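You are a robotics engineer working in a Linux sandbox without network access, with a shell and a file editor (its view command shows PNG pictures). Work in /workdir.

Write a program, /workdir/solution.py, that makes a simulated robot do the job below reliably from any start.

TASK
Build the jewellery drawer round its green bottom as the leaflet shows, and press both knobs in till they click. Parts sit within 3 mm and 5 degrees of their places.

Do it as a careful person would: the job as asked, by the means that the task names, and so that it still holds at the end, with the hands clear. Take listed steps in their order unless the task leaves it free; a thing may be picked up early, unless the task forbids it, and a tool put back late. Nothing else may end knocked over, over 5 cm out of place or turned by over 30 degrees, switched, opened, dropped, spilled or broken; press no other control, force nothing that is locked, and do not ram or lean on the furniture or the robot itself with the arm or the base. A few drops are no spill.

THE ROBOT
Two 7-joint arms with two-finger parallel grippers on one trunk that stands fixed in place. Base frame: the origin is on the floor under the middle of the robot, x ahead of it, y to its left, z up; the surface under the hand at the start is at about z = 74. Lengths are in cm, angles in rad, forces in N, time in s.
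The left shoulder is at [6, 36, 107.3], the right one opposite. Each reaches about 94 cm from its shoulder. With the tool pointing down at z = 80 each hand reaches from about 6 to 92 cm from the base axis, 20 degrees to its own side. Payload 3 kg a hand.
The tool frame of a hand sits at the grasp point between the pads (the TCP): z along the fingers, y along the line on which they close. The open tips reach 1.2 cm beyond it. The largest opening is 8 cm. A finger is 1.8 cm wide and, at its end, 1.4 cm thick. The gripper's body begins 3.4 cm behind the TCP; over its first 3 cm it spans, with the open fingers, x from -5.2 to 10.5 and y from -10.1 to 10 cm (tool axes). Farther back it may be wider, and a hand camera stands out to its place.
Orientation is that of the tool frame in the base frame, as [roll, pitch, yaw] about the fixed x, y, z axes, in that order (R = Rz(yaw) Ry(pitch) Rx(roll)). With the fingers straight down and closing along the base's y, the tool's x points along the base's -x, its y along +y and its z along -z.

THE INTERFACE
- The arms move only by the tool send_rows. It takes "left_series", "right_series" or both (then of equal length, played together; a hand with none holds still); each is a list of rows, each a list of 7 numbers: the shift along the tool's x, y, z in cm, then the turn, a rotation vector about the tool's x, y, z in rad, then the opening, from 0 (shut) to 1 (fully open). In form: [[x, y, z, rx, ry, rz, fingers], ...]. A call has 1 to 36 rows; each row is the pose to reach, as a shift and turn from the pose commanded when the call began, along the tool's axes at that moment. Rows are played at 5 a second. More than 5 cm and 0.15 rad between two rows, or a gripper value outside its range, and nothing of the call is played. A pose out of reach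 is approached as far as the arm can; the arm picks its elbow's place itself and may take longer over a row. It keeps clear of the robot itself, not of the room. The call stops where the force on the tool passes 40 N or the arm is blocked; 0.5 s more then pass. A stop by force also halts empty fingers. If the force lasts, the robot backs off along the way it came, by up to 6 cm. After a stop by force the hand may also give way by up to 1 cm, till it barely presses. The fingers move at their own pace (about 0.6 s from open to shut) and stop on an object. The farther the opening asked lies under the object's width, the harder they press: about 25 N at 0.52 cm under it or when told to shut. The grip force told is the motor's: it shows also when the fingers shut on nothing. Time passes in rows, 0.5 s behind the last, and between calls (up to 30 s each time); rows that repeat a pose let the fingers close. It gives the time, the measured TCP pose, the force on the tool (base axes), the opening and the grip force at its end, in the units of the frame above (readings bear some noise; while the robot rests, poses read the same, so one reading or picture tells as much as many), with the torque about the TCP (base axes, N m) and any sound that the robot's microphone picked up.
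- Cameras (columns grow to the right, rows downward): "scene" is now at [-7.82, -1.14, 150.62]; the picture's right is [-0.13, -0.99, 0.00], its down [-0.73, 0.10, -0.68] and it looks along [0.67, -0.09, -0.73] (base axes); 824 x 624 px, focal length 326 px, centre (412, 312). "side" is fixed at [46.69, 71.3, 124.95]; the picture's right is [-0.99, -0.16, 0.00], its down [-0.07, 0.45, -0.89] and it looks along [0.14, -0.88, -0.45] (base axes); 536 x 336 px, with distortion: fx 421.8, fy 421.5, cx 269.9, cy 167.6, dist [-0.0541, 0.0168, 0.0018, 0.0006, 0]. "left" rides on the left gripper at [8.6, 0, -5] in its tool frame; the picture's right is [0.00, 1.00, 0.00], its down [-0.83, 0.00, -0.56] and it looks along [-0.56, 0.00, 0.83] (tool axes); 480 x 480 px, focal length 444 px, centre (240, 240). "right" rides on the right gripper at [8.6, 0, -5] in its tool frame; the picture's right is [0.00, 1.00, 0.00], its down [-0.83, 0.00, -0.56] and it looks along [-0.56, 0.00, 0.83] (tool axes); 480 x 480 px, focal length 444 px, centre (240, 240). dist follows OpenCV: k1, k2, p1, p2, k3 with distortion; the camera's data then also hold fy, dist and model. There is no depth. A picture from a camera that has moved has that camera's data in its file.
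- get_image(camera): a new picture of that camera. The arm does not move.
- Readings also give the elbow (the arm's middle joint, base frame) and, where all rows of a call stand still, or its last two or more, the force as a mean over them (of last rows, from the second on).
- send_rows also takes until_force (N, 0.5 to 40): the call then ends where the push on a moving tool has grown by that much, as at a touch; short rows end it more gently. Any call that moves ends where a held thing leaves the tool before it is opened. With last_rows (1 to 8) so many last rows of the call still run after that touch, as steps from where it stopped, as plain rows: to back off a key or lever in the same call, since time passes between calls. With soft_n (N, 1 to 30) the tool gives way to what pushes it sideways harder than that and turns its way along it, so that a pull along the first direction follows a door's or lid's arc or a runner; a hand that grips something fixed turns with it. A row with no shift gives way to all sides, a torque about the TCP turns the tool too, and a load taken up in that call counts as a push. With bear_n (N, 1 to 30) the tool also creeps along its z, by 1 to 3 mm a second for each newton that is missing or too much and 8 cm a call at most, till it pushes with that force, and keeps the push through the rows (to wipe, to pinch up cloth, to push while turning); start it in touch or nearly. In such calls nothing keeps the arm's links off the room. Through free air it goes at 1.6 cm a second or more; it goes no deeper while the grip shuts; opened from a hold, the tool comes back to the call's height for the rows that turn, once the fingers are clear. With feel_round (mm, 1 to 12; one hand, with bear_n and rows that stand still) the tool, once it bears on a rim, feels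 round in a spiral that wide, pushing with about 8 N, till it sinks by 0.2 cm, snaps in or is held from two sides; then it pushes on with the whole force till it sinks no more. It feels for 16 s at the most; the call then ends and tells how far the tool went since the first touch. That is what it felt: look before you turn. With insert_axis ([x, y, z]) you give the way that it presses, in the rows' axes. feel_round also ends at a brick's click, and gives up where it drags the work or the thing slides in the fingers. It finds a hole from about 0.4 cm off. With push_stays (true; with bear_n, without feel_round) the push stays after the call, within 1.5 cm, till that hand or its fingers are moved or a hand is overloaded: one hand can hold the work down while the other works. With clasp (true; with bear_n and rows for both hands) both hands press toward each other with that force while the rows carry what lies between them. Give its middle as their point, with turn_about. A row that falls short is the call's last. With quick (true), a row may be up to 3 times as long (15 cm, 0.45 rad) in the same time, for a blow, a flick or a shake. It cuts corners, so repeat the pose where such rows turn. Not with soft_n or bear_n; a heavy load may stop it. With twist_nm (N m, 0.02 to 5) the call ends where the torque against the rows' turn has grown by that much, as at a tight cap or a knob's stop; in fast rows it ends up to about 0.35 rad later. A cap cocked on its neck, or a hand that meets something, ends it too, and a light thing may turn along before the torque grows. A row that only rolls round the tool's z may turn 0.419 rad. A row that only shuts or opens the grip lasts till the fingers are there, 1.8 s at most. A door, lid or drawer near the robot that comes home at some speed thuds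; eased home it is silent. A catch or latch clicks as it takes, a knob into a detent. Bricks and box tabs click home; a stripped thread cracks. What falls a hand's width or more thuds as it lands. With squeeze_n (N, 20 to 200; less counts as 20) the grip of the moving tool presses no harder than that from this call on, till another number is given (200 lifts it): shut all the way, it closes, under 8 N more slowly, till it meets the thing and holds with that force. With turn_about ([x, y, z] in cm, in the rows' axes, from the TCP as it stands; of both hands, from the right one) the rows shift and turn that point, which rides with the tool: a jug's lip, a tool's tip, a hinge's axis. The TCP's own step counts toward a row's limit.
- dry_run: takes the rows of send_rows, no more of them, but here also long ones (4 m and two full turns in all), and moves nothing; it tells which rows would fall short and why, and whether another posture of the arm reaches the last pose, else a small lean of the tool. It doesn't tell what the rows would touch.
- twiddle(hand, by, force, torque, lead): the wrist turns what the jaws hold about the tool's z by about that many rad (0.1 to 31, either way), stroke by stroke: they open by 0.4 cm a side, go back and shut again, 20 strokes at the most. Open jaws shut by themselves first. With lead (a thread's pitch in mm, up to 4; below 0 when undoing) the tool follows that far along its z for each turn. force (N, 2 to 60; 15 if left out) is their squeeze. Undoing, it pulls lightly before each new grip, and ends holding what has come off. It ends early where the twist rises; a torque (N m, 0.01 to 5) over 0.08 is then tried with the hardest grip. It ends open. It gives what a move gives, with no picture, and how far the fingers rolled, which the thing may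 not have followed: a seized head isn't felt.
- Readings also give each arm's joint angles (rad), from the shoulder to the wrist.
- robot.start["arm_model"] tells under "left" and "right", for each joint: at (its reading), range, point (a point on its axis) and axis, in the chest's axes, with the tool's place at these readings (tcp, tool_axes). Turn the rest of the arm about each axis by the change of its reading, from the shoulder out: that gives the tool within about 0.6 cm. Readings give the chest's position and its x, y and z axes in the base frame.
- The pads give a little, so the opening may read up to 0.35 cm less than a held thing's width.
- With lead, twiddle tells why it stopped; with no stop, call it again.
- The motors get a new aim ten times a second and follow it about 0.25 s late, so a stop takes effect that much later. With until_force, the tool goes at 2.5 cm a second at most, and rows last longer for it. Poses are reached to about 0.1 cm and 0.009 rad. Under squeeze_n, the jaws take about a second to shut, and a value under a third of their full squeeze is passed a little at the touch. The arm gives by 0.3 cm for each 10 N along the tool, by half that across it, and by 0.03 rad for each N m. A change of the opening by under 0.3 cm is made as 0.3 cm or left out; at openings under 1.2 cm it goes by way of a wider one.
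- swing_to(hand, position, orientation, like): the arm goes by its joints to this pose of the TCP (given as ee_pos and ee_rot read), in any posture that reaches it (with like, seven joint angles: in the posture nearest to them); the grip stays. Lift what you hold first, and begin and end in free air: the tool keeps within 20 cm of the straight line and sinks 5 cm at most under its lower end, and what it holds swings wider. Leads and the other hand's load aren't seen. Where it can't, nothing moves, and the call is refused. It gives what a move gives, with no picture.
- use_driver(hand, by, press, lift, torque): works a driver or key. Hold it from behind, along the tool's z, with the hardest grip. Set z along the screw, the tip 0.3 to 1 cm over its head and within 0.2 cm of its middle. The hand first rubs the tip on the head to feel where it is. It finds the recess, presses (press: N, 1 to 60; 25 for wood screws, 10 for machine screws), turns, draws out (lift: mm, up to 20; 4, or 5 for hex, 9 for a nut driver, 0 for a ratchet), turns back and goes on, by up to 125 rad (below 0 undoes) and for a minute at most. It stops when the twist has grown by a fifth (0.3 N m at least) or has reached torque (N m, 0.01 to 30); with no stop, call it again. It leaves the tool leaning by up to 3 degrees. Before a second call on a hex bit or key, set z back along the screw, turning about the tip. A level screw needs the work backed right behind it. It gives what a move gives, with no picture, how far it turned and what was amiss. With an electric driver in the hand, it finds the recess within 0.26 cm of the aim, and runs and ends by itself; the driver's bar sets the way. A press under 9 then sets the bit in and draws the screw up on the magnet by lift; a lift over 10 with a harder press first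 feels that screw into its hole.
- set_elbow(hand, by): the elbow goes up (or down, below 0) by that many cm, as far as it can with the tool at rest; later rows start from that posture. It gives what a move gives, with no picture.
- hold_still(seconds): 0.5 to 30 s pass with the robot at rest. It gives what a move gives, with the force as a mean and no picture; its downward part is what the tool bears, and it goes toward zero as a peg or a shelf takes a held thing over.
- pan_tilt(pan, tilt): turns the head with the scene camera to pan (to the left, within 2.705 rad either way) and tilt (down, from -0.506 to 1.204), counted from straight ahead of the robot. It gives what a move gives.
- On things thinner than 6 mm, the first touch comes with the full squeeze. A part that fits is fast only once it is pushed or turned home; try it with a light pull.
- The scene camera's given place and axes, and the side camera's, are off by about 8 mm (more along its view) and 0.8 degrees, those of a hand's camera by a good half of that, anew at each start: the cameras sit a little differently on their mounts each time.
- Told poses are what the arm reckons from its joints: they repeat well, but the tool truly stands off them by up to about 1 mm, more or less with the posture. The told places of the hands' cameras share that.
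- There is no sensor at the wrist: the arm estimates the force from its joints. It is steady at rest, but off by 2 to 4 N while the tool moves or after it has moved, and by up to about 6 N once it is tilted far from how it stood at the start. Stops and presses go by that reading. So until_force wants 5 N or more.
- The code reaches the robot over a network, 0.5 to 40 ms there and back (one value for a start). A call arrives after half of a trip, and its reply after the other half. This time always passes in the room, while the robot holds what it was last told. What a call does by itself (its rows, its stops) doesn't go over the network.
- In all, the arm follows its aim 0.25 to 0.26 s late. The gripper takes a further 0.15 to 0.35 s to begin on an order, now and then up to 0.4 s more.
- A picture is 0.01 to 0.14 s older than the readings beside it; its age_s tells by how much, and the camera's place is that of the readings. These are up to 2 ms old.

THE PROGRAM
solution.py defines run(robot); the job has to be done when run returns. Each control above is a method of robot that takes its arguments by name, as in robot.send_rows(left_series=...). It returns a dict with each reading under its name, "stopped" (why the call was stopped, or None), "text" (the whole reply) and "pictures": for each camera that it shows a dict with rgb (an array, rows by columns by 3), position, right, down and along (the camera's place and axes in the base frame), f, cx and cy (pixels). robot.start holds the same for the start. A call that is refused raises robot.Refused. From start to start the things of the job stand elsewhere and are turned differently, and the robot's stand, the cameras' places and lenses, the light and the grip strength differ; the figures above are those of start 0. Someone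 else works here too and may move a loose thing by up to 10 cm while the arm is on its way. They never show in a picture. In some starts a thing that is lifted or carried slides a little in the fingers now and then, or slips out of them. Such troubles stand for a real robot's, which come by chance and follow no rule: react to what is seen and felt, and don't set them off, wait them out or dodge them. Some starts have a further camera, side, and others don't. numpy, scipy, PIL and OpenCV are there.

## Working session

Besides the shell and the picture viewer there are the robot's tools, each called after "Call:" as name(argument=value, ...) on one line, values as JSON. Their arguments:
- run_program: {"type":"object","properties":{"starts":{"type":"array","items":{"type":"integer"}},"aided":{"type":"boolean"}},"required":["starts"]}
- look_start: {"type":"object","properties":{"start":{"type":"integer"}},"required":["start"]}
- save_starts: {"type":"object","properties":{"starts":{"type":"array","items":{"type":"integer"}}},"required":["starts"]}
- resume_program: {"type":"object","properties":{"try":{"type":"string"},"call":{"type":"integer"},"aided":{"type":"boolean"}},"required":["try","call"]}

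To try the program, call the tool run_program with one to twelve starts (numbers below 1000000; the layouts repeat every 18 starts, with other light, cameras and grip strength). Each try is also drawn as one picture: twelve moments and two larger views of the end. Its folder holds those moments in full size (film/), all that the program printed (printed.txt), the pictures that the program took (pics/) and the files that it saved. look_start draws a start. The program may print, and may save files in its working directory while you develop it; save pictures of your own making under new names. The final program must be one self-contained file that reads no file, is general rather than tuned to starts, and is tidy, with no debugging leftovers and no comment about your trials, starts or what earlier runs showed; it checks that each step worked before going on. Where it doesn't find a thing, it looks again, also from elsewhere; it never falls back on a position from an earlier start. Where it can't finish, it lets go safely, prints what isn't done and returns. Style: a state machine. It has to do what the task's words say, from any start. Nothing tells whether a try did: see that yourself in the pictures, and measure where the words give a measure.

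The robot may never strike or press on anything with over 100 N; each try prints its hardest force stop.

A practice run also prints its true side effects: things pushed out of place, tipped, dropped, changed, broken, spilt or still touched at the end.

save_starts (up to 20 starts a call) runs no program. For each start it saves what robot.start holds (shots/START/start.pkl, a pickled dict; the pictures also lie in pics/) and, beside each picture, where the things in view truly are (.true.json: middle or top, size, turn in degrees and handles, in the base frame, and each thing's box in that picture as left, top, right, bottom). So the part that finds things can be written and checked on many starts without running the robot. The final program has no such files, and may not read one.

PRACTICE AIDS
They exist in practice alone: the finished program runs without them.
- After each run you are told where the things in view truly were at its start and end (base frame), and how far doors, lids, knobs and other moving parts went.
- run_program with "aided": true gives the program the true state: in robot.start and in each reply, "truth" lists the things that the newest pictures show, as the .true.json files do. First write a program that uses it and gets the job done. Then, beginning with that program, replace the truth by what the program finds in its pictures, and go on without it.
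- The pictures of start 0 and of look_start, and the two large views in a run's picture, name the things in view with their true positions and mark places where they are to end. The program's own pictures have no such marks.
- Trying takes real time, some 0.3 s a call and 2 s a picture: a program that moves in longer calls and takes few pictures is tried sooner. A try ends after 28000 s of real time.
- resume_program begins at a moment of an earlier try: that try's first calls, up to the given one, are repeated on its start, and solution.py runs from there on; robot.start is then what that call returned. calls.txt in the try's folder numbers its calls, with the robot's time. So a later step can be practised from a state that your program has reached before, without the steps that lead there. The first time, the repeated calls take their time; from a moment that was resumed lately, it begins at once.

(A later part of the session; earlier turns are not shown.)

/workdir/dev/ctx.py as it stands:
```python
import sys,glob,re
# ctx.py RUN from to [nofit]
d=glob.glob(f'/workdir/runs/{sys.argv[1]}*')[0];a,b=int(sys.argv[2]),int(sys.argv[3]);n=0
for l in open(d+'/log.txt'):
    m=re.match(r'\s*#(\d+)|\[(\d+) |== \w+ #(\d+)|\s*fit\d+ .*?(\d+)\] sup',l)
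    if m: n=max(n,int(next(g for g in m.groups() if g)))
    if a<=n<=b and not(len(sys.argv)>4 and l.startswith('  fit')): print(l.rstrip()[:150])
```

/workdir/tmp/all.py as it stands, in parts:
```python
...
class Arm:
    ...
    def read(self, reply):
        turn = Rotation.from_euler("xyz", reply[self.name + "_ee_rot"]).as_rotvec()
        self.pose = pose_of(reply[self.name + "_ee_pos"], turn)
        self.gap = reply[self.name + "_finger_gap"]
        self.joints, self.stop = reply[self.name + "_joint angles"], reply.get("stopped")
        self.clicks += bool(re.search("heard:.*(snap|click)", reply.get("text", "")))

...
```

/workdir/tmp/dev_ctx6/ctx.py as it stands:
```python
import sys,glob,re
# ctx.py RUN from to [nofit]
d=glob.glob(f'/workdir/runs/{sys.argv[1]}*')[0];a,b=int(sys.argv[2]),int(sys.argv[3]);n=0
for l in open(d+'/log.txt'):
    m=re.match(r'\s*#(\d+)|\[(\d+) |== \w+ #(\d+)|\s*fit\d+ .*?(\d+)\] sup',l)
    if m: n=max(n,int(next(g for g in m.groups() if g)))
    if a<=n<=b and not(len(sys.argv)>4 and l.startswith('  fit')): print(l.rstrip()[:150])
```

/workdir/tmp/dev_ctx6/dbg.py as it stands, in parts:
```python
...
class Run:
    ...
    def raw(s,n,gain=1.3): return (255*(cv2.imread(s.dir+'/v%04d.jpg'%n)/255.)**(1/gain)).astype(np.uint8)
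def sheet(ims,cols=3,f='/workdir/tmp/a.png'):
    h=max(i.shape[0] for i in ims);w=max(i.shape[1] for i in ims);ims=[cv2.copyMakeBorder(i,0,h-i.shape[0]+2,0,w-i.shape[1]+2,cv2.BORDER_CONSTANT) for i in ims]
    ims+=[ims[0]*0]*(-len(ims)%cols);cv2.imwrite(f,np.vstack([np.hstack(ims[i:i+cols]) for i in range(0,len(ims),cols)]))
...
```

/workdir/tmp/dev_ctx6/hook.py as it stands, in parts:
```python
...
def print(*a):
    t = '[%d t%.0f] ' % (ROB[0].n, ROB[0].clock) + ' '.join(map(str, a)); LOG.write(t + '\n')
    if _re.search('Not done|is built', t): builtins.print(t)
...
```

Call:
run_program(starts=[38,40,41,43,45,46,47,48], aided=true)

```text
start 38: the program ran to its end; ended at 1066 s after 829 calls; force stops 0; side effects: none; picture: runs/021_start38/film.png
truly, at the start (base frame, cm): lined drawer bottom middle [76.5, -1.7, 74.2], turned -92.0 degrees; drawer face middle [60.9, 0.3, 76.5], turned -87.0 degrees; drawer end middle [56.2, -2.0, 76.8], turned -90.0 degrees; drawer side middle [78.3, 19.5, 76.8], turned -90.0 degrees; short divider middle [78.3, 28.0, 75.6], turned -90.0 degrees; drawer side middle [78.3, 15.0, 76.8], turned -90.0 degrees; short divider middle [78.3, 23.8, 75.6], turned -90.0 degrees; long divider middle [65.8, 22.5, 75.6], turned -90.0 degrees; ring roll middle [83.7, -16.5, 75.4], turned 81.0 degrees; ring roll middle [55.5, -22.8, 75.4], turned -129.0 degrees; ring roll middle [65.9, -15.4, 75.4], turned 70.0 degrees; watch pillow middle [86.4, -35.9, 75.8], turned -13.0 degrees; small cover middle [65.6, -25.5, 74.5], turned -165.0 degrees; drawer pull middle [56.3, 13.4, 76.1], turned -166.0 degrees; small cover middle [77.3, -39.5, 74.5], turned 12.0 degrees; drawer pull middle [53.0, -14.2, 76.1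], turned 3.0 degrees
truly, at the end (base frame, cm): lined drawer bottom middle [70.6, -1.2, 74.2], turned -92.0 degrees; drawer face middle [63.9, -0.9, 76.5], turned -92.0 degrees; drawer end middle [77.1, -1.3, 76.5], turned -92.0 degrees; drawer side middle [71.8, 8.6, 76.5], turned -92.0 degrees; short divider middle [70.7, -4.3, 75.7], turned -92.0 degrees; drawer side middle [71.0, -11.0, 76.5], turned -92.0 degrees; short divider middle [70.9, 2.1, 75.7], turned -92.0 degrees; long divider middle [70.7, -1.1, 75.7], turned -92.0 degrees; ring roll middle [67.9, 5.4, 75.9], turned 88.0 degrees; ring roll middle [66.0, 5.5, 75.9], turned -92.0 degrees; ring roll middle [69.8, 5.3, 75.9], turned 88.0 degrees; watch pillow middle [67.3, -7.5, 76.3], turned -92.0 degrees; small cover middle [67.5, -1.0, 76.9], turned -92.0 degrees; drawer pull middle [62.8, 4.9, 76.9], turned -92.0 degrees; small cover middle [73.8, -1.2, 76.9], turned 88.0 degrees; drawer pull middle [62.3, -6.7, 76.9], turned -92.0 degrees
[829 t1066] The drawer is built and both knobs have clicked.

start 40: the program ran to its end; ended at 1159 s after 936 calls; force stops 0; side effects: none; picture: runs/021_start40/film.png
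truly, at the start (base frame, cm): lined drawer bottom middle [63.1, 5.0, 74.2], turned 91.0 degrees; drawer face middle [46.1, 13.1, 76.5], turned -91.0 degrees; drawer end middle [41.2, 3.0, 76.8], turned -90.0 degrees; drawer side middle [63.3, 24.5, 76.8], turned -90.0 degrees; short divider middle [63.3, 33.0, 75.6], turned -90.0 degrees; drawer side middle [63.3, 20.0, 76.8], turned -90.0 degrees; short divider middle [63.3, 28.8, 75.6], turned -90.0 degrees; long divider middle [50.8, 27.5, 75.6], turned -90.0 degrees; ring roll middle [55.7, -13.9, 75.4], turned 16.0 degrees; ring roll middle [47.9, -7.1, 75.4], turned 25.0 degrees; ring roll middle [76.0, -24.9, 75.4], turned 27.0 degrees; watch pillow middle [64.9, -32.6, 75.8], turned -132.0 degrees; small cover middle [46.3, -17.0, 74.5], turned -76.0 degrees; drawer pull middle [53.3, 30.4, 76.1], turned 4.0 degrees; small cover middle [66.6, -18.4, 74.5], turned 138.0 degrees; drawer pull middle [52.2, -1.9, 76.1], turned 90.0 degrees
truly, at the end (base frame, cm): lined drawer bottom middle [61.9, 4.5, 74.2], turned 90.0 degrees; drawer face middle [55.2, 4.6, 76.5], turned -90.0 degrees; drawer end middle [68.4, 4.7, 76.5], turned -90.0 degrees; drawer side middle [62.7, 14.4, 76.5], turned -90.0 degrees; short divider middle [62.1, 1.4, 75.7], turned -89.0 degrees; drawer side middle [62.7, -5.2, 76.5], turned -90.0 degrees; short divider middle [62.0, 7.8, 75.7], turned -89.0 degrees; long divider middle [62.0, 4.6, 75.7], turned -90.0 degrees; ring roll middle [58.9, 11.0, 75.9], turned 91.0 degrees; ring roll middle [60.7, 11.0, 75.9], turned 91.0 degrees; ring roll middle [57.1, 11.0, 75.9], turned 91.0 degrees; watch pillow middle [58.8, -1.9, 76.3], turned -90.0 degrees; small cover middle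 [65.1, 4.6, 76.9], turned -90.0 degrees; drawer pull middle [53.9, 10.4, 76.9], turned -90.0 degrees; small cover middle [58.9, 4.6, 76.9], turned 90.0 degrees; drawer pull middle [53.9, -1.2, 76.9], turned -90.0 degrees
[936 t1159] The drawer is built and both knobs have clicked.

start 41: the program ran to its end; ended at 1046 s after 811 calls; force stops 1, the hardest at 40 N; side effects: none; picture: runs/021_start41/film.png
truly, at the start (base frame, cm): lined drawer bottom middle [62.8, 1.0, 74.2], turned -93.0 degrees; drawer face middle [46.7, 6.0, 76.5], turned -84.0 degrees; drawer end middle [41.2, 3.0, 76.8], turned -90.0 degrees; drawer side middle [63.3, 24.5, 76.8], turned -90.0 degrees; short divider middle [63.3, 33.0, 75.6], turned -90.0 degrees; drawer side middle [63.3, 20.0, 76.8], turned -90.0 degrees; short divider middle [63.3, 28.8, 75.6], turned -90.0 degrees; long divider middle [50.8, 27.5, 75.6], turned -90.0 degrees; ring roll middle [41.8, -17.0, 75.4], turned 124.0 degrees; ring roll middle [63.2, -18.2, 75.4], turned -94.0 degrees; ring roll middle [71.0, -20.8, 75.4], turned -2.0 degrees; watch pillow middle [65.0, -34.1, 75.8], turned -21.0 degrees; small cover middle [52.4, -16.3, 74.5], turned 113.0 degrees; drawer pull middle [44.9, 23.5, 76.1], turned -129.0 degrees; small cover middle [40.4, -27.3, 74.5], turned 92.0 degrees; drawer pull middle [67.7, 15.0, 76.1], turned 33.0 degrees
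truly, at the end (base frame, cm): lined drawer bottom middle [56.0, 4.0, 74.2], turned -93.0 degrees; drawer face middle [49.3, 4.5, 76.5], turned -93.0 degrees; drawer end middle [62.5, 3.7, 76.5], turned -93.0 degrees; drawer side middle [57.4, 13.8, 76.5], turned -93.0 degrees; short divider middle [55.9, 0.9, 75.7], turned -94.0 degrees; drawer side middle [56.2, -5.8, 76.5], turned -93.0 degrees; short divider middle [56.3, 7.3, 75.7], turned -94.0 degrees; long divider middle [56.1, 4.1, 75.7], turned -93.0 degrees; ring roll middle [53.3, 10.7, 75.9], turned 87.0 degrees; ring roll middle [55.2, 10.6, 75.9], turned -93.0 degrees; ring roll middle [51.5, 10.8, 75.9], turned 87.0 degrees; watch pillow middle [52.6, -2.2, 76.3], turned 87.0 degrees; small cover middle [53.0, 4.3, 76.9], turned 86.0 degrees; drawer pull middle [48.3, 10.3, 76.9], turned -93.0 degrees; small cover middle [59.2, 3.9, 76.9], turned 86.0 degrees; drawer pull middle [47.6, -1.2, 76.9], turned -93.0 degrees
[811 t1046] The drawer is built and both knobs have clicked.

start 43: the program ran to its end; ended at 1068 s after 832 calls; force stops 0; side effects: none; picture: runs/021_start43/film.png
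truly, at the start (base frame, cm): lined drawer bottom middle [64.7, -10.7, 74.2], turned -84.0 degrees; drawer face middle [47.6, -12.0, 76.5], turned -90.0 degrees; drawer end middle [41.2, -12.0, 76.8], turned -90.0 degrees; drawer side middle [63.3, 9.5, 76.8], turned -90.0 degrees; short divider middle [63.3, 18.0, 75.6], turned -90.0 degrees; drawer side middle [63.3, 5.0, 76.8], turned -90.0 degrees; short divider middle [63.3, 13.8, 75.6], turned -90.0 degrees; long divider middle [50.8, 12.5, 75.6], turned -90.0 degrees; ring roll middle [52.8, -1.7, 75.4], turned -126.0 degrees; ring roll middle [63.3, -31.8, 75.4], turned -106.0 degrees; ring roll middle [58.4, -25.8, 75.4], turned -4.0 degrees; watch pillow middle [84.5, -33.4, 75.8], turned 160.0 degrees; small cover middle [44.1, -35.1, 74.5], turned -166.0 degrees; drawer pull middle [76.7, 21.0, 76.1], turned -50.0 degrees; small cover middle [44.9, -45.1, 74.5], turned 21.0 degrees; drawer pull middle [62.9, 24.2, 76.1], turned 175.0 degrees
truly, at the end (base frame, cm): lined drawer bottom middle [60.7, -10.0, 74.2], turned -91.0 degrees; drawer face middle [53.9, -9.9, 76.5], turned -91.0 degrees; drawer end middle [67.0, -10.1, 76.5], turned -91.0 degrees; drawer side middle [61.5, -0.2, 76.5], turned -90.0 degrees; short divider middle [60.6, -13.2, 75.7], turned -91.0 degrees; drawer side middle [61.2, -19.9, 76.5], turned -91.0 degrees; short divider middle [60.7, -6.8, 75.7], turned -91.0 degrees; long divider middle [60.7, -10.0, 75.7], turned -91.0 degrees; ring roll middle [55.7, -3.5, 75.9], turned -90.0 degrees; ring roll middle [57.7, -3.6, 75.9], turned -90.0 degrees; ring roll middle [59.5, -3.6, 75.9], turned 90.0 degrees; watch pillow middle [57.4, -16.5, 76.3], turned 89.0 degrees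; small cover middle [57.6, -9.9, 76.9], turned -90.0 degrees; drawer pull middle [76.7, 21.0, 76.1], turned -50.0 degrees; small cover middle [56.6, -24.4, 74.5], turned 71.0 degrees; drawer pull middle [62.9, 24.2, 76.1], turned 175.0 degrees
[832 t1068] Not done: back cover, front knob, back knob, left pull, right pull

start 45: the program ran to its end; ended at 1468 s after 1165 calls; force stops 0; side effects: none; picture: runs/021_start45/film.png
truly, at the start (base frame, cm): lined drawer bottom middle [55.0, -12.6, 74.2], turned -97.0 degrees; drawer face middle [42.6, -8.4, 76.5], turned -87.0 degrees; drawer end middle [36.2, -12.0, 76.8], turned -90.0 degrees; drawer side middle [58.3, 9.5, 76.8], turned -90.0 degrees; short divider middle [58.3, 18.0, 75.6], turned -90.0 degrees; drawer side middle [58.3, 5.0, 76.8], turned -90.0 degrees; short divider middle [58.3, 13.8, 75.6], turned -90.0 degrees; long divider middle [45.8, 12.5, 75.6], turned -90.0 degrees; ring roll middle [41.1, -48.9, 75.4], turned 80.0 degrees; ring roll middle [41.1, -27.6, 75.4], turned -56.0 degrees; ring roll middle [57.3, -34.2, 75.4], turned -145.0 degrees; watch pillow middle [73.1, -37.2, 75.8], turned 163.0 degrees; small cover middle [34.9, -36.3, 74.5], turned 83.0 degrees; drawer pull middle [52.2, 23.2, 76.1], turned -111.0 degrees; small cover middle [43.5, -40.4, 74.5], turned -91.0 degrees; drawer pull middle [36.8, 11.0, 76.1], turned -125.0 degrees
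truly, at the end (base frame, cm): lined drawer bottom middle [55.7, -12.4, 74.2], turned -97.0 degrees; drawer face middle [49.0, -11.6, 76.5], turned -97.0 degrees; drawer end middle [62.1, -13.2, 76.5], turned -97.0 degrees; drawer side middle [57.7, -2.8, 76.5], turned -97.0 degrees; short divider middle [55.4, -15.6, 75.7], turned -97.0 degrees; drawer side middle [55.2, -22.3, 76.5], turned -97.0 degrees; short divider middle [56.2, -9.3, 75.7], turned -97.0 degrees; long divider middle [55.8, -12.4, 75.7], turned -97.0 degrees; ring roll middle [51.5, -5.4, 75.9], turned 83.0 degrees; ring roll middle [55.3, -5.9, 75.9], turned -97.0 degrees; ring roll middle [53.5, -5.7, 75.9], turned -97.0 degrees; watch pillow middle [51.8, -18.5, 76.3], turned 83.0 degrees; small cover middle [58.9, -12.8, 76.9], turned 83.0 degrees; drawer pull middle [52.2, 23.2, 76.1], turned -111.0 degrees; small cover middle [52.6, -12.0, 76.9], turned -98.0 degrees; drawer pull middle [36.8, 11.0, 76.1], turned -125.0 degrees
[1165 t1468] Not done: back knob, left pull, right pull

start 46: the program ran to its end; ended at 1093 s after 832 calls; force stops 0; side effects: none; picture: runs/021_start46/film.png
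truly, at the start (base frame, cm): lined drawer bottom middle [71.6, 6.4, 74.2], turned 89.0 degrees; drawer face middle [50.5, -1.4, 76.5], turned -94.0 degrees; drawer end middle [46.2, 3.0, 76.8], turned -90.0 degrees; drawer side middle [68.3, 24.5, 76.8], turned -90.0 degrees; short divider middle [68.3, 33.0, 75.6], turned -90.0 degrees; drawer side middle [68.3, 20.0, 76.8], turned -90.0 degrees; short divider middle [68.3, 28.8, 75.6], turned -90.0 degrees; long divider middle [55.8, 27.5, 75.6], turned -90.0 degrees; ring roll middle [54.6, -23.2, 75.4], turned 128.0 degrees; ring roll middle [75.3, -10.6, 75.4], turned -167.0 degrees; ring roll middle [86.0, -19.6, 75.4], turned -88.0 degrees; watch pillow middle [71.7, -25.1, 75.8], turned 160.0 degrees; small cover middle [60.7, -14.8, 74.5], turned 117.0 degrees; drawer pull middle [48.0, 22.8, 76.1], turned -5.0 degrees; small cover middle [45.9, -30.2, 74.5], turned 7.0 degrees; drawer pull middle [44.9, 31.9, 76.1], turned 135.0 degrees
truly, at the end (base frame, cm): lined drawer bottom middle [64.9, 2.4, 74.2], turned 90.0 degrees; drawer face middle [58.2, 2.4, 76.5], turned -90.0 degrees; drawer end middle [71.4, 2.5, 76.5], turned -90.0 degrees; drawer side middle [65.6, 12.3, 76.5], turned -89.0 degrees; short divider middle [65.0, -0.7, 75.7], turned -89.0 degrees; drawer side middle [65.8, -7.4, 76.5], turned -90.0 degrees; long divider middle [65.0, 2.5, 75.7], turned -90.0 degrees; ring roll middle [61.7, 8.9, 75.9], turned 91.0 degrees; ring roll middle [63.7, 8.9, 75.9], turned -90.0 degrees; ring roll middle [59.9, 8.9, 75.9], turned -90.0 degrees; watch pillow middle [61.8, -4.0, 76.3], turned 90.0 degrees; small cover middle [61.9, 2.5, 76.9], turned 90.0 degrees; drawer pull middle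 [56.8, 8.2, 76.9], turned -90.0 degrees; small cover middle [68.0, 2.5, 76.9], turned 91.0 degrees; drawer pull middle [56.9, -3.4, 76.9], turned -90.0 degrees; ebony knob middle [68.0, 2.5, 77.8], turned 174.0 degrees
[832 t1093] The drawer is built and both knobs have clicked.

start 47: the program ran to its end; ended at 1100 s after 855 calls; force stops 0; side effects: none; picture: runs/021_start47/film.png
truly, at the start (base frame, cm): lined drawer bottom middle [67.9, -2.1, 74.2], turned -95.0 degrees; drawer face middle [53.8, -2.0, 76.5], turned 100.0 degrees; drawer end middle [46.2, -2.0, 76.8], turned -90.0 degrees; drawer side middle [68.3, 19.5, 76.8], turned -90.0 degrees; short divider middle [68.3, 28.0, 75.6], turned -90.0 degrees; drawer side middle [68.3, 15.0, 76.8], turned -90.0 degrees; short divider middle [68.3, 23.8, 75.6], turned -90.0 degrees; long divider middle [55.8, 22.5, 75.6], turned -90.0 degrees; ring roll middle [64.7, -16.9, 75.4], turned -24.0 degrees; ring roll middle [78.4, -27.9, 75.4], turned -12.0 degrees; ring roll middle [45.4, -31.7, 75.4], turned -142.0 degrees; watch pillow middle [76.2, -35.4, 75.8], turned 152.0 degrees; small cover middle [48.0, -19.5, 74.5], turned -152.0 degrees; drawer pull middle [45.8, 21.4, 76.1], turned -170.0 degrees; small cover middle [53.7, -29.1, 74.5], turned -112.0 degrees; drawer pull middle [50.1, 30.5, 76.1], turned 46.0 degrees
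truly, at the end (base frame, cm): lined drawer bottom middle [66.2, -0.8, 74.2], turned -94.0 degrees; drawer face middle [59.6, -0.2, 76.5], turned -94.0 degrees; drawer end middle [72.7, -1.2, 76.5], turned -94.0 degrees; drawer side middle [67.8, 9.0, 76.5], turned -94.0 degrees; short divider middle [66.1, -3.9, 75.7], turned -94.0 degrees; drawer side middle [66.3, -10.6, 76.5], turned -95.0 degrees; short divider middle [66.6, 2.5, 75.7], turned -94.0 degrees; long divider middle [66.4, -0.7, 75.7], turned -94.0 degrees; ring roll middle [65.5, 5.8, 75.9], turned 86.0 degrees; ring roll middle [63.7, 6.0, 75.9], turned 86.0 degrees; ring roll middle [61.9, 6.1, 75.9], turned -94.0 degrees; watch pillow middle [62.6, -6.8, 76.3], turned 86.0 degrees; small cover middle [63.3, -0.4, 76.9], turned -95.0 degrees; drawer pull middle [58.6, 5.7, 76.9], turned -94.0 degrees; small cover middle [69.5, -0.8, 76.9], turned -94.0 degrees; drawer pull middle [57.7, -5.9, 76.9], turned -94.0 degrees
[855 t1100] The drawer is built and both knobs have clicked.

start 48: the program ran to its end; ended at 1171 s after 893 calls; force stops 0; side effects: none; picture: runs/021_start48/film.png
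truly, at the start (base frame, cm): lined drawer bottom middle [69.1, 6.2, 74.2], turned -89.0 degrees; drawer face middle [52.0, 0.4, 76.5], turned -86.0 degrees; drawer end middle [46.2, 3.0, 76.8], turned -90.0 degrees; drawer side middle [68.3, 24.5, 76.8], turned -90.0 degrees; short divider middle [68.3, 33.0, 75.6], turned -90.0 degrees; drawer side middle [68.3, 20.0, 76.8], turned -90.0 degrees; short divider middle [68.3, 28.8, 75.6], turned -90.0 degrees; long divider middle [55.8, 27.5, 75.6], turned -90.0 degrees; ring roll middle [52.5, -14.2, 75.4], turned -5.0 degrees; ring roll middle [44.0, -22.8, 75.4], turned 121.0 degrees; ring roll middle [70.4, -11.4, 75.4], turned -103.0 degrees; watch pillow middle [44.6, -13.8, 75.8], turned -175.0 degrees; small cover middle [52.9, -22.6, 74.5], turned 23.0 degrees; drawer pull middle [41.5, 32.8, 76.1], turned -19.0 degrees; small cover middle [53.4, -34.1, 74.5], turned 141.0 degrees; drawer pull middle [56.2, 13.6, 76.1], turned -30.0 degrees
truly, at the end (base frame, cm): lined drawer bottom middle [64.5, 3.2, 74.2], turned -90.0 degrees; drawer face middle [57.8, 3.2, 76.5], turned -90.0 degrees; drawer end middle [71.0, 3.4, 76.5], turned -90.0 degrees; drawer side middle [65.3, 13.1, 76.5], turned -90.0 degrees; short divider middle [64.6, 0.1, 75.7], turned -90.0 degrees; drawer side middle [65.3, -6.5, 76.5], turned -90.0 degrees; short divider middle [64.6, 6.5, 75.7], turned -90.0 degrees; long divider middle [64.6, 3.3, 75.7], turned -90.0 degrees; ring roll middle [61.4, 9.7, 75.9], turned 90.0 degrees; ring roll middle [59.5, 9.7, 75.9], turned 90.0 degrees; ring roll middle [63.3, 9.7, 75.9], turned -90.0 degrees; watch pillow middle [61.4, -3.2, 76.3], turned 90.0 degrees; small cover middle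 [61.4, 3.2, 76.9], turned 90.0 degrees; drawer pull middle [56.4, -2.6, 76.9], turned -90.0 degrees; small cover middle [67.7, 3.4, 76.9], turned 90.0 degrees; drawer pull middle [56.4, 9.0, 76.9], turned -90.0 degrees
[893 t1171] The drawer is built and both knobs have clicked.
```

```bash
cd /workdir && python3 dev/score.py 021
```

```text
021_start38 15 parts seen, worst 0.24 ring roll tilt 2 yaw 0 snaps 2
    [251 t334] the long divider has moved 0.48 cm in the fingers
    [251 t334] the long divider is caught 4.43 cm over its seat
      FLAW middle roll: off [-0.   -0.17 -0.  ] turned 0.008 support 0.70 free 0.70 rise 0.11 proud None
    [585 t745] pick: the knob is not free for the fingers
    [604 t758] found the knob at [ 55.6 -35.5  74.7]
      FLAW front knob: off [-0.06 -0.18 -0.  ] turned -0.000 support 0.74 free 0.79 rise 0.05 proud None
    [829 t1066] The drawer is built and both knobs have clicked.
    [829 t1066] calls 829 cpu 69
021_start40 15 parts seen, worst 0.23 short divider tilt 2 yaw 1 snaps 2
    [313 t382] the short divider has moved 0.26 cm in the fingers
    [318 t387] the short divider has moved 0.35 cm in the fingers
    [318 t387] the short divider is caught 3.49 cm over its seat
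    [371 t444] the short divider has moved 0.56 cm in the fingers
    [371 t444] the short divider is caught 1.47 cm over its seat
    [379 t454] the short divider has moved 0.76 cm in the fingers
    [379 t454] the short divider is caught 3.78 cm over its seat
    [395 t470] the short divider has moved 0.53 cm in the fingers
    [395 t470] the short divider is caught 1.47 cm over its seat
    [403 t479] the short divider has moved 0.80 cm in the fingers
    [403 t479] the short divider is caught 3.83 cm over its seat
    [418 t495] the short divider has moved 0.55 cm in the fingers
    [418 t495] the short divider is caught 1.46 cm over its seat
    [421 t498] the short divider has moved 0.97 cm in the fingers
    [436 t514] the short divider is caught 1.30 cm over its seat
    [437 t517] lower: the short divider does not go in
    [748 t906] pick: the knob is not in the fingers, which have shut to 0.0 cm
    [767 t924] found the knob at [ 52.6 -30.7  74.7]
    [936 t1159] The drawer is built and both knobs have clicked.
    [936 t1159] calls 936 cpu 75
021_start41 15 parts seen, worst 0.20 drawer pull tilt 2 yaw 1 snaps 2
      FLAW front roll: off [-0.08 -0.17  0.  ] turned -0.001 support 0.58 free 0.53 rise -0.00 proud None
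      FLAW right pull: off [ 0.02 -0.18  0.  ] turned -0.026 support 0.83 free 0.84 rise -0.03 proud 0.0400039203928344
    [811 t1046] The drawer is built and both knobs have clicked.
    [811 t1046] calls 811 cpu 68
    FLIP x 3
021_start43 15 parts seen, worst 34.64 drawer pull tilt 0 yaw 86 snaps 0
    [308 t375] the short divider has moved 0.36 cm in the fingers
    [350 t425] the short divider has moved 0.20 cm in the fingers
    [390 t476] the roll has moved 0.35 cm in the fingers
    [554 t678] approach: the cover has slipped out of the fingers
    [572 t695] found the cover at [ 57.5 -10.   77.5]
    [581 t710] plan: the hands find no way to move the next part
    [645 t798] found the knob at [ 54.4 -38.8  74.7]
    [651 t807] plan: the hands find no way to move the next part
    [657 t816] plan: the hands find no way to move the next part
    [711 t892] plan: the hands find no way to move the next part
    [717 t901] plan: the hands find no way to move the next part
    [769 t973] plan: the hands find no way to move the next part
    [775 t982] plan: the hands find no way to move the next part
    [827 t1055] plan: the hands find no way to move the next part
    [832 t1068] Not done: back cover, front knob, back knob, left pull, right pull
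    [832 t1068] calls 832 cpu 122
021_start45 15 parts seen, worst 29.12 drawer pull tilt 0 yaw 28 snaps 1
    [421 t514] the roll has moved 0.30 cm in the fingers
      FLAW front roll: off [ 0.04 -0.03 -0.  ] turned 0.008 support 0.54 free 0.69 rise -0.33 proud None
    [638 t796] align: the right arm did not get there: out of reach
    [674 t838] align: the right arm did not get there: out of reach
    [756 t948] align: the right arm did not get there: out of reach
    [792 t991] align: the right arm did not get there: out of reach
    [874 t1098] align: the right arm did not get there: out of reach
    [910 t1140] align: the right arm did not get there: out of reach
    [992 t1248] align: the right arm did not get there: out of reach
    [1028 t1291] align: the right arm did not get there: out of reach
    [1110 t1400] align: the right arm did not get there: out of reach
    [1146 t1442] align: the right arm did not get there: out of reach
    [1165 t1468] Not done: back knob, left pull, right pull
    [1165 t1468] calls 1165 cpu 72
021_start46 15 parts seen, worst 0.20 drawer side tilt 2 yaw 1 snaps 2
    [328 t416] the short divider has moved 0.26 cm in the fingers
    [359 t456] pick: the roll is not where it was
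    [379 t478] found the roll at [ 70.5 -18.6  75.4]
      FLAW front roll: off [-0.09 -0.01 -0.  ] turned 0.001 support 0.44 free 0.44 rise 0.20 proud None
    [587 t738] pick: the knob is not free for the fingers
    [606 t760] found the knob at [ 51.9 -14.8  74.7]
    [832 t1093] The drawer is built and both knobs have clicked.
    [832 t1093] calls 832 cpu 74
021_start47 15 parts seen, worst 0.30 small cover tilt 2 yaw 1 snaps 2
    [259 t343] the long divider has moved 0.80 cm in the fingers
    [418 t534] approach: the roll has slipped out of the fingers
    [437 t556] found the roll at [ 77.1 -24.9  75.4]
    [487 t618] pick: the roll is not free for the fingers
    [506 t635] found the roll at [ 43.9 -34.3  75.4]
    [855 t1100] The drawer is built and both knobs have clicked.
    [855 t1100] calls 855 cpu 73
021_start48 15 parts seen, worst 0.22 small cover tilt 2 yaw 0 snaps 2
    [337 t433] the short divider has moved 1.19 cm in the fingers
    [337 t433] the short divider is caught 2.09 cm over its seat
    [340 t437] the short divider has moved 1.55 cm in the fingers
    [414 t526] the roll has moved 0.39 cm in the fingers
    [449 t570] the roll has moved 0.29 cm in the fingers
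      FLAW middle roll: off [ 0.03 -0.17 -0.  ] turned 0.005 support 0.70 free 0.70 rise 0.22 proud None
    [776 t1002] approach: the pull has slipped out of the fingers
    [804 t1046] found the pull at [48.  22.2 76.1]
    [893 t1171] The drawer is built and both knobs have clicked.
    [893 t1171] calls 893 cpu 87
    FLIP x 5
```

```bash
cd /workdir && export OMP_NUM_THREADS=1 OPENBLAS_NUM_THREADS=1 && python3 dev/ctx.py 021_start43 535 584 | cut -c1-170; python3 - <<'E'
exec(open('dev/dbg.py').read())
R=Run('021_start43')
ns=[n for n in R.V if 550<n<583];print(ns)
sheet([R.raw(n) for n in ns[-6:]])
for t in R.V[ns[-1]]['truth']:
    if 'cover' in t['name']: print(t)
print(list(R.S))
E
```

```text
  #537 t652 r n2  p[ 57.63 -10.03  83.84] F[-1. -1. -2.] gap7.08
  #538 t654 r n7  p[57.39 -9.81 94.53] F[-0.  0.  0.] gap7.96
  #540 t656 r n8  p[ 65.05 -12.37  94.19] F[-2.  0.  1.] gap7.96
  fit721 13 [539, 541] sup 0.64/0.56 n 3701 [-0.04 -0.07  0.1 ] [-0.  0. -0.]
  fit722 face [539, 541] sup 0.69/0.55 n 520 [-0.04 -0.03 -0.  ] [-0.  0. -0.]
  fit723 left side [539, 541] sup 0.69/0.60 n 382 [ 0.    0.   -0.02] [-0.     0.     0.004]
  fit724 right side [539, 541] sup 0.72/0.66 n 396 [-0.03 -0.03 -0.04] [-0.     0.     0.002]
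  fit725 end [539, 541] sup 0.90/0.84 n 455 [-0.   -0.02 -0.01] [-0.  0. -0.]
  fit726 roll [539, 541] sup 0.68/0.47 n 115 [ 0.05 -0.01  0.01] [0.    0.    0.003]
  fit727 roll [539, 541] sup 0.73/0.51 n 129 [0.03 0.   0.03] [0.    0.    0.005]
  fit728 roll [539, 541] sup 0.61/0.18 n 101 [-0.04 -0.06  0.03] [ 0.    -0.     0.006]
  fit729 pillow [539, 541] sup 0.67/0.64 n 320 [ 0.02 -0.17 -0.01] [-0.  0. -0.]
  fit730 cover [539, 541] sup 0.73/0.68 n 394 [ 0.03  0.07 -0.  ] [-0.     0.     0.001]
  fit731 cover [539, 541] sup 0.73/0.68 n 373 [ 0.    0.   -0.01] [-0.004  0.001  0.002]
  fit732 cover [539, 541] sup 0.78/0.63 n 309 [ 0.02 -0.01  0.04] [ 0.002 -0.007 -0.001]
  fit733 cover [539, 541] sup 0.73/0.78 n 367 [-0.01  0.01 -0.03] [-0.001  0.004  0.   ]
  fit734 cover [539, 541] sup 0.73/0.68 n 367 [-0.    0.   -0.01] [-0.     0.002  0.   ]
  FLAW front cover: off [-0.07  0.03  0.  ] turned 0.001 support 0.73 free 0.73 rise 0.00 proud None
== plan #541
== pick #542 ('cover', 'right', 'back cover', 'lean 0.00', 'width 6.6 open 8.0', '')
  #543 t664 r n34  p[ 44.98 -45.17  84.64] F[-1. -0.  1.] gap7.96
  fit735 cover [544] sup 0.89/0.85 n 204 [ 0.04  0.01 -0.01] [ 0.    -0.    -0.005]
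  #545 t666 r n8  p[ 45.05 -45.17  78.84] F[ 1. -0. -1.] gap7.96
  fit736 cover [544, 546] sup 0.88/0.84 n 405 [-0.   -0.   -0.03] [ 0.    -0.     0.002]
  #547 t667 r n3  p[ 45.03 -45.18  77.85] F[ 0.  0. -1.] gap7.96
  #548 t668 r n2  p[ 44.93 -45.14  77.85] F[ 0.  1. -2.] gap7.96
  #549 t670 r n9 until=8 p[ 44.95 -45.17  75.65] F[ 0. -0. -1.] gap7.96
  #550 t673 r n6 squee=60 p[ 44.96 -45.17  75.67] F[-1. -0. -1.] gap6.48
  fit737 cover [551] sup 0.89/0.88 n 171 [ 0.02  0.03 -0.01] [-0.001  0.    -0.001]
  fit738 cover [551] sup 0.89/0.88 n 171 [ 0.   -0.   -0.01] [-0.001 -0.    -0.   ]
  fit739 cover [551] sup 0.89/0.88 n 171 [ 0. -0.  0.] [-0.  0. -0.]
  #552 t674 r n4  p[ 44.94 -45.11  76.86] F[-0. -0. -2.] gap6.48
== approach #552
  #553 t675 r n4  p[ 44.98 -45.11  82.42] F[0. 1. 0.] gap6.48
  #554 t678 r n16  p[ 57.88 -20.75  84.68] F[-3. -2. -1.] gap0.00 stopped in row 10: the held thing left the tool
[554 t678] approach: the cover has slipped out of the fingers
== plan #554
== search #554
  #558 t680 r n7  p[ 60.32 -21.85 101.18] F[-2.  0.  1.] gap8.00
  #560 t683 r n12  p[ 53.67 -24.16 100.83] F[-1.  0.  0.] gap8.00
  #562 t686 r n12  p[ 45.58 -16.1   97.98] F[-2. -0.  0.] gap8.00
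  #567 t689 r n7  p[ 60.64 -11.36  92.32] F[-2. -1.  2.] gap8.00
  #569 t692 r n12  p[ 56.72 -10.84  92.71] F[-0.  1.  1.] gap8.00
  #571 t695 r n12  p[52.25 -8.08 91.65] F[-1. -1. -0.] gap8.00
[572 t695] found the cover at [ 57.5 -10.   77.5]
== plan #572
== check #572
  #575 t704 r n7  p[ 63.63 -11.36  94.46] F[-3.  0.  2.] gap8.00
  #577 t707 r n12  p[ 59.06 -11.6   94.61] F[-0.  1.  0.] gap8.00
  fit740 13 [576, 578] sup 0.63/0.57 n 3354 [-0.05  0.01  0.09] [-0. -0.  0.]
  fit741 face [576, 578] sup 0.74/0.68 n 461 [-0.04 -0.01 -0.05] [ 0.    -0.    -0.001]
  fit742 left side [576, 578] sup 0.68/0.59 n 337 [ 0.04  0.04 -0.04] [ 0.    -0.     0.005]
  fit743 right side [576, 578] sup 0.70/0.63 n 384 [-0.   -0.02 -0.06] [-0.    -0.    -0.001]
  fit744 end [576, 578] sup 0.85/0.74 n 555 [ 0.02 -0.01 -0.06] [0.    0.    0.001]
  fit745 roll [576, 578] sup 0.70/0.47 n 129 [ 0.11  0.03 -0.  ] [-0.     0.     0.006]
  fit746 roll [576, 578] sup 0.64/0.32 n 128 [0.07 0.02 0.01] [-0.     0.     0.005]
  fit747 roll [576, 578] sup 0.61/0.51 n 131 [-0.02 -0.1  -0.  ] [-0.     0.     0.011]
  fit748 pillow [576, 578] sup 0.62/0.55 n 335 [-0.01 -0.16 -0.05] [-0.     0.    -0.005]
  fit749 cover [576, 578] sup 0.91/0.86 n 125 [-0.01  0.02  0.  ] [-0.     0.     0.001]
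== plan #578
== pick #579 ('cover', 'right', 'back cover', 'lean 0.21', 'width 6.6 open 7.1', '')
  #580 t710 r n8  p[ 59.59 -10.21  87.51] F[-2. -0.  1.] gap8.00
  fit750 cover [581] sup 0.49/0.43 n 163 [ 0.05  0.03 -0.12] [-0.013 -0.018 -0.011]
  fit751 cover [581] sup 0.89/0.72 n 112 [ 0.05  0.01 -0.48] [-0.006 -0.166 -0.001]
  fit752 cover [581] sup 0.94/0.93 n 105 [-0.01  0.    0.01] [ 0.001 -0.008  0.001]
  fit753 cover [581] sup 0.95/0.94 n 103 [-0.01 -0.    0.01] [ 0.001 -0.002  0.   ]
== plan #581
[581 t710] plan: the hands find no way to move the next part
== plan #581
== review #581
  #582 t716 r n6  p[ 59.49 -10.27 105.03] F[-2. -2.  1.] gap8.00
  #583 t719 r n12  p[ 52.   -50.03 105.95] F[-1.  0. -0.] gap5.00
  #584 t720 l n2  p[ 51.77  50.   106.11] F[-2. -0. -1.] gap7.96
[551, 559, 561, 563, 568, 570, 572, 576, 578, 581]
{'name': 'small cover', 'centre': [57.6, -9.9, 76.9], 'size': [6.6, 5.5, 1.0], 'yaw': -90.0, 'tilt': 0, 'foot_top_z': [76.4, 77.4]}
{'name': 'small cover', 'centre': [56.6, -24.4, 74.5], 'size': [6.6, 5.5, 1.0], 'yaw': 71.0, 'tilt': 0, 'foot_top_z': [74.0, 75.0]}
[46, 71, 84, 90, 118, 125, 159, 166, 202, 209, 245, 252, 286, 293, 326, 333, 368, 375, 404, 411, 437, 444, 470, 477, 505, 512, 534, 541, 554, 572, 578, 581, 627, 645, 651, 657, 703, 705, 711, 717, 763, 769, 775, 821, 827]
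```

View /workdir/tmp/a.png

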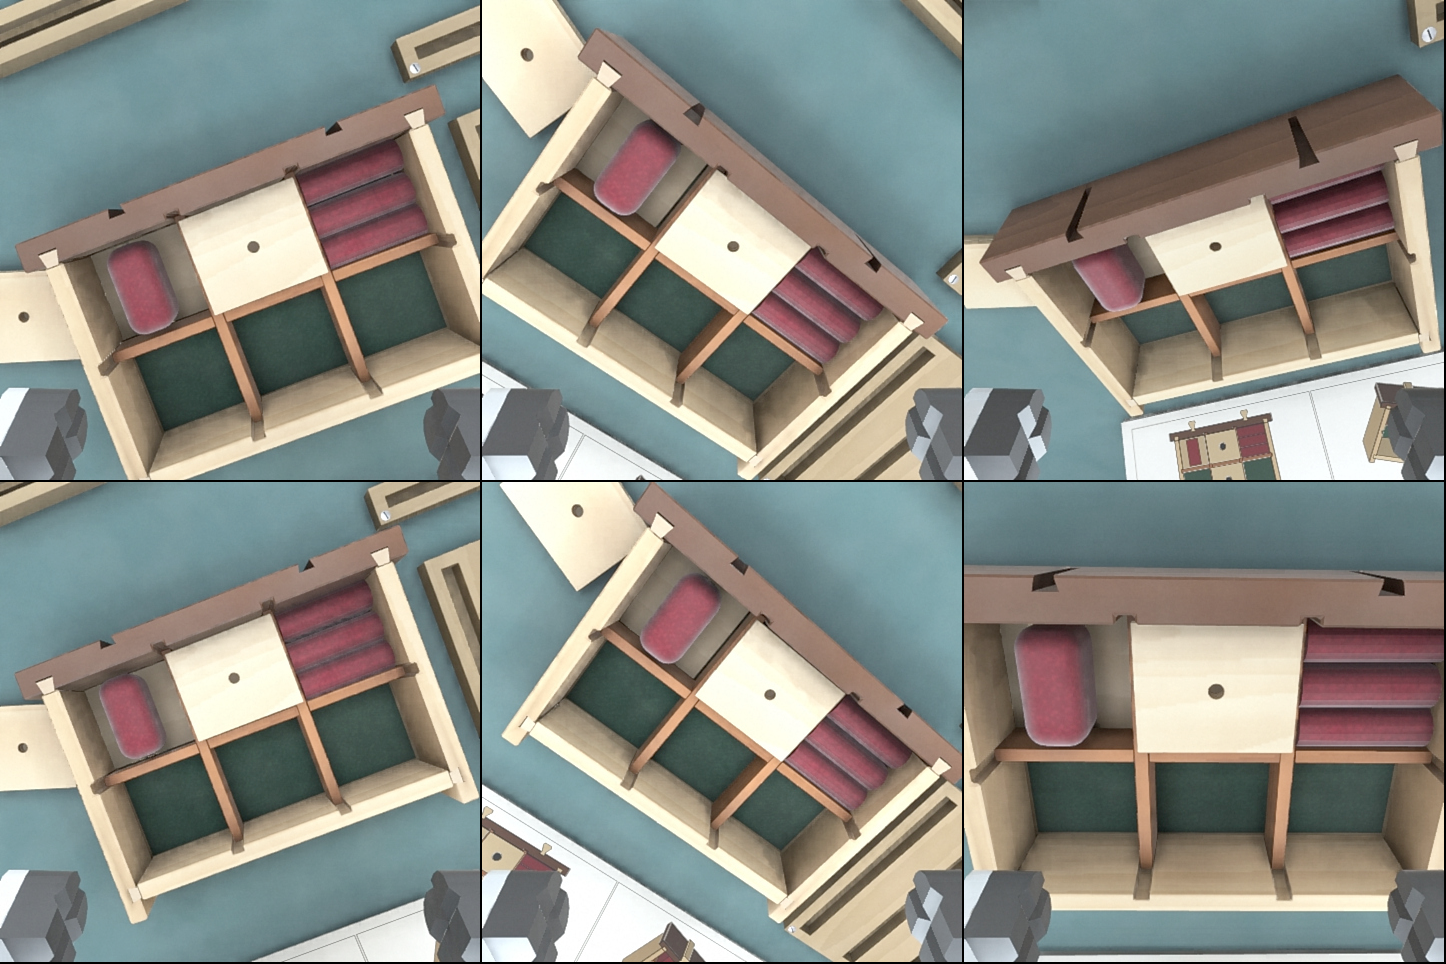

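```bash
cd /workdir && export OMP_NUM_THREADS=1 OPENBLAS_NUM_THREADS=1 && python3 dev/ctx.py 021_start45 592 680 nofit | cut -c1-260; grep "== pick" runs/021_start45/log.txt | tail -14
```

```text
  #593 t731 r n8  p[ 54.33 -14.33  94.56] F[-0.  1.  0.] gap7.99
  FLAW front knob: off [-0.  0. -0.] turned 0.008 support 0.70 free 0.75 rise 0.04 proud None
== plan #594
== pick #595 ('knob', 'left', None, 'lean 0.70', 'width 1.9 open 2.4', '')
  #596 t735 r n12  p[ 52.05 -50.   106.05] F[0. 0. 0.] gap7.99
  #597 t740 l n21  p[ 40.14 -24.08  84.  ] F[-0.  0.  1.] gap7.97
  #598 t741 l n4  p[ 40.11 -24.12  82.5 ] F[0. 1. 1.] gap7.97
  #600 t743 l n8  p[ 42.74 -21.44  78.1 ] F[ 0. -1. -0.] gap2.42
  #602 t744 l n3  p[ 43.23 -20.97  77.29] F[ 1. -0.  1.] gap2.42
  #603 t747 l n9 until=8 p[ 44.17 -19.98  75.66] F[-0. -0.  0.] gap2.42
  #604 t749 l n6 squee=60 p[ 44.17 -19.98  75.65] F[-0. -0.  1.] gap1.78
  #606 t750 l n4  p[ 44.19 -19.96  76.8 ] F[0. 0. 0.] gap1.78
== set_down #606
  #608 t752 l n4  p[ 44.2  -19.94  82.69] F[ 0. -1.  1.] gap1.78
  #609 t754 l n7  p[ 47.01 -29.84  82.72] F[-1.  0.  0.] gap1.78
  #610 t755 l n6  p[ 47.06 -29.83  77.91] F[-0.  1. -0.] gap1.78
  #611 t758 l n13 until=6 p[ 47.13 -29.81  75.66] F[0. 2. 4.] gap1.78
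== let_go #611
  #612 t760 l n6  p[ 47.09 -29.83  75.57] F[-0.  3.  5.] gap2.74
  #613 t763 l n9  p[ 47.08 -29.77  80.9 ] F[ 1.  1. -1.] gap2.79
  #616 t764 l n3  p[ 47.11 -29.75  84.02] F[ 0.  1. -1.] gap2.79
  #617 t766 l n4  p[ 44.26 -29.49  87.13] F[0. 1. 1.] gap7.97
  #619 t768 l n8  p[ 49.76 -28.59  87.46] F[0. 0. 1.] gap7.97
== plan #620
== pick #621 ('knob', 'right', None, 'lean 0.85', 'width 1.3 open 2.7', '')
  #622 t773 l n24  p[ 52.07  50.11 105.73] F[-0.  0. -0.] gap7.97
  #623 t777 r n15  p[ 47.94 -37.57  83.74] F[ 1.  0. -1.] gap7.99
  #624 t778 r n5  p[ 47.96 -37.59  81.3 ] F[ 1.  1. -2.] gap7.99
  #626 t780 r n8  p[ 47.86 -33.15  77.47] F[ 0.  1. -1.] gap2.73
  #628 t782 r n3  p[ 47.82 -32.39  76.81] F[ 0.  0. -2.] gap2.73
  #629 t782 r n2  p[ 47.92 -32.42  76.82] F[ 0.  1. -2.] gap2.73
  #630 t785 r n9 until=8 p[ 47.86 -30.84  75.5 ] F[ 1. -2.  3.] gap2.72
  #631 t787 r n6 squee=60 p[ 47.9  -30.78  75.5 ] F[ 2. -1.  2.] gap1.25
  #633 t788 r n4  p[ 47.87 -30.69  76.57] F[ 1. -1. -1.] gap1.25
== approach #633
  #634 t790 r n5  p[ 47.87 -30.76  82.92] F[ 1. -1. -2.] gap1.25
  #635 t794 r n16  p[ 51.38 -43.19  82.88] F[-0. -1.  2.] gap1.25
  #636 t795 r n3  p[ 51.38 -43.17  82.29] F[-1. -2.  2.] gap1.25
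== align #637
  #638 t796 r n8  p[ 51.39 -43.2   82.14] F[-1. -2.  2.] gap1.25  right hand out of reach, approached as far as the arm can: row 1 (row 1: joint 6 at 
[638 t796] align: the right arm did not get there: out of reach
== put_back #638
== set_down #638
  #640 t796 r n1  p[ 51.38 -43.17  82.85] F[-1. -2.  2.] gap1.25
  #641 t800 r n16  p[ 48.   -30.67  82.81] F[ 1. -0. -2.] gap1.25
  #642 t802 r n7  p[ 47.91 -30.73  77.41] F[ 2. -0. -0.] gap1.25
  #643 t805 r n13 until=6 p[ 47.94 -30.72  75.5 ] F[ 1.  0. -1.] gap1.25 stopped in row 12: TOUCH
== let_go #643
  #644 t807 r n6  p[ 47.94 -30.72  75.5 ] F[ 1.  0. -1.] gap2.25
  #645 t809 r n9  p[ 47.93 -30.76  80.58] F[ 1.  0. -1.] gap2.25
  #648 t810 r n3  p[ 47.91 -30.74  83.72] F[ 1. -0. -2.] gap2.25
  #649 t812 r n5  p[ 47.79 -33.37  86.86] F[ 0.  0. -1.] gap7.99
  #651 t814 r n8  p[ 46.77 -28.05  87.19] F[ 0. -0. -1.] gap7.99
== plan #652
== check #652
  #655 t816 r n7  p[ 57.21 -15.5   94.52] F[ 2. -0. -2.] gap7.99
  #657 t818 r n6  p[53.13 -8.39 94.14] F[ 0.  0. -0.] gap7.99
== plan #658
== pick #659 ('knob', 'right', None, 'lean 0.85', 'width 1.3 open 2.7', '')
  #660 t820 r n8  p[ 47.94 -37.56  83.77] F[ 1.  0. -2.] gap7.99
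  #661 t822 r n5  p[ 47.9  -37.5   81.23] F[ 2. -0. -1.] gap7.99
  #663 t824 r n8  p[ 47.87 -33.15  77.46] F[ 2. -1. -2.] gap2.74
  #665 t825 r n3  p[ 47.95 -32.37  76.81] F[ 2.  0. -1.] gap2.74
  #666 t828 r n9 until=8 p[ 47.96 -30.78  75.5 ] F[ 1. -2.  2.] gap2.74
  #667 t830 r n6 squee=60 p[ 47.92 -30.68  75.48] F[ 1. -0.  3.] gap1.25
  #669 t831 r n4  p[ 47.89 -30.67  76.52] F[ 2.  0. -1.] gap1.25
== approach #669
  #670 t833 r n5  p[ 47.9  -30.72  82.86] F[ 2. -0. -2.] gap1.25
  #671 t836 r n16  p[ 51.39 -43.18  82.79] F[-1. -1.  2.] gap1.25
  #672 t838 r n3  p[ 51.4  -43.19  82.19] F[-0. -2.  2.] gap1.25
== align #673
  #674 t838 r n8  p[ 51.47 -43.2   81.57] F[-0. -2.  2.] gap1.25  right hand out of reach, approached as far as the arm can: row 2 (row 2: joint 6 at 
[674 t838] align: the right arm did not get there: out of reach
== put_back #674
== set_down #674
  #676 t839 r n1  p[ 51.48 -43.2   82.83] F[ 0. -2.  1.] gap1.25
  #677 t843 r n16  p[ 47.97 -30.68  82.81] F[ 2. -1. -2.] gap1.25
  #678 t845 r n7  p[ 48.   -30.69  77.37] F[ 2.  0. -1.] gap1.25
  #679 t848 r n13 until=6 p[ 47.94 -30.68  75.5 ] F[ 2. -0. -2.] gap1.25 stopped in row 12: TOUCH
== let_go #679
  #680 t850 r n6  p[ 47.94 -30.68  75.5 ] F[ 2. -0. -2.] gap2.25
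== pick #504 ('cover', 'left', 'back cover', 'lean 0.00', 'width 6.6 open 8.0', '')
== pick #539 ('knob', 'right', None, 'lean 0.40', 'width 1.3 open 2.7', '')
== pick #564 ('knob', 'right', 'front knob', 'lean 0.00', 'width 1.3 open 2.7', '')
== pick #595 ('knob', 'left', None, 'lean 0.70', 'width 1.9 open 2.4', '')
== pick #621 ('knob', 'right', None, 'lean 0.85', 'width 1.3 open 2.7', '')
== pick #659 ('knob', 'right', None, 'lean 0.85', 'width 1.3 open 2.7', '')
== pick #741 ('knob', 'right', None, 'lean 0.85', 'width 1.3 open 2.7', '')
== pick #777 ('knob', 'right', None, 'lean 0.85', 'width 1.3 open 2.7', '')
== pick #859 ('knob', 'right', None, 'lean 0.85', 'width 1.3 open 2.7', '')
== pick #895 ('knob', 'right', None, 'lean 0.85', 'width 1.3 open 2.7', '')
== pick #977 ('knob', 'right', None, 'lean 0.85', 'width 1.3 open 2.7', '')
== pick #1013 ('knob', 'right', None, 'lean 0.85', 'width 1.3 open 2.7', '')
== pick #1095 ('knob', 'right', None, 'lean 0.85', 'width 1.3 open 2.7', '')
== pick #1131 ('knob', 'right', None, 'lean 0.85', 'width 1.3 open 2.7', '')
```

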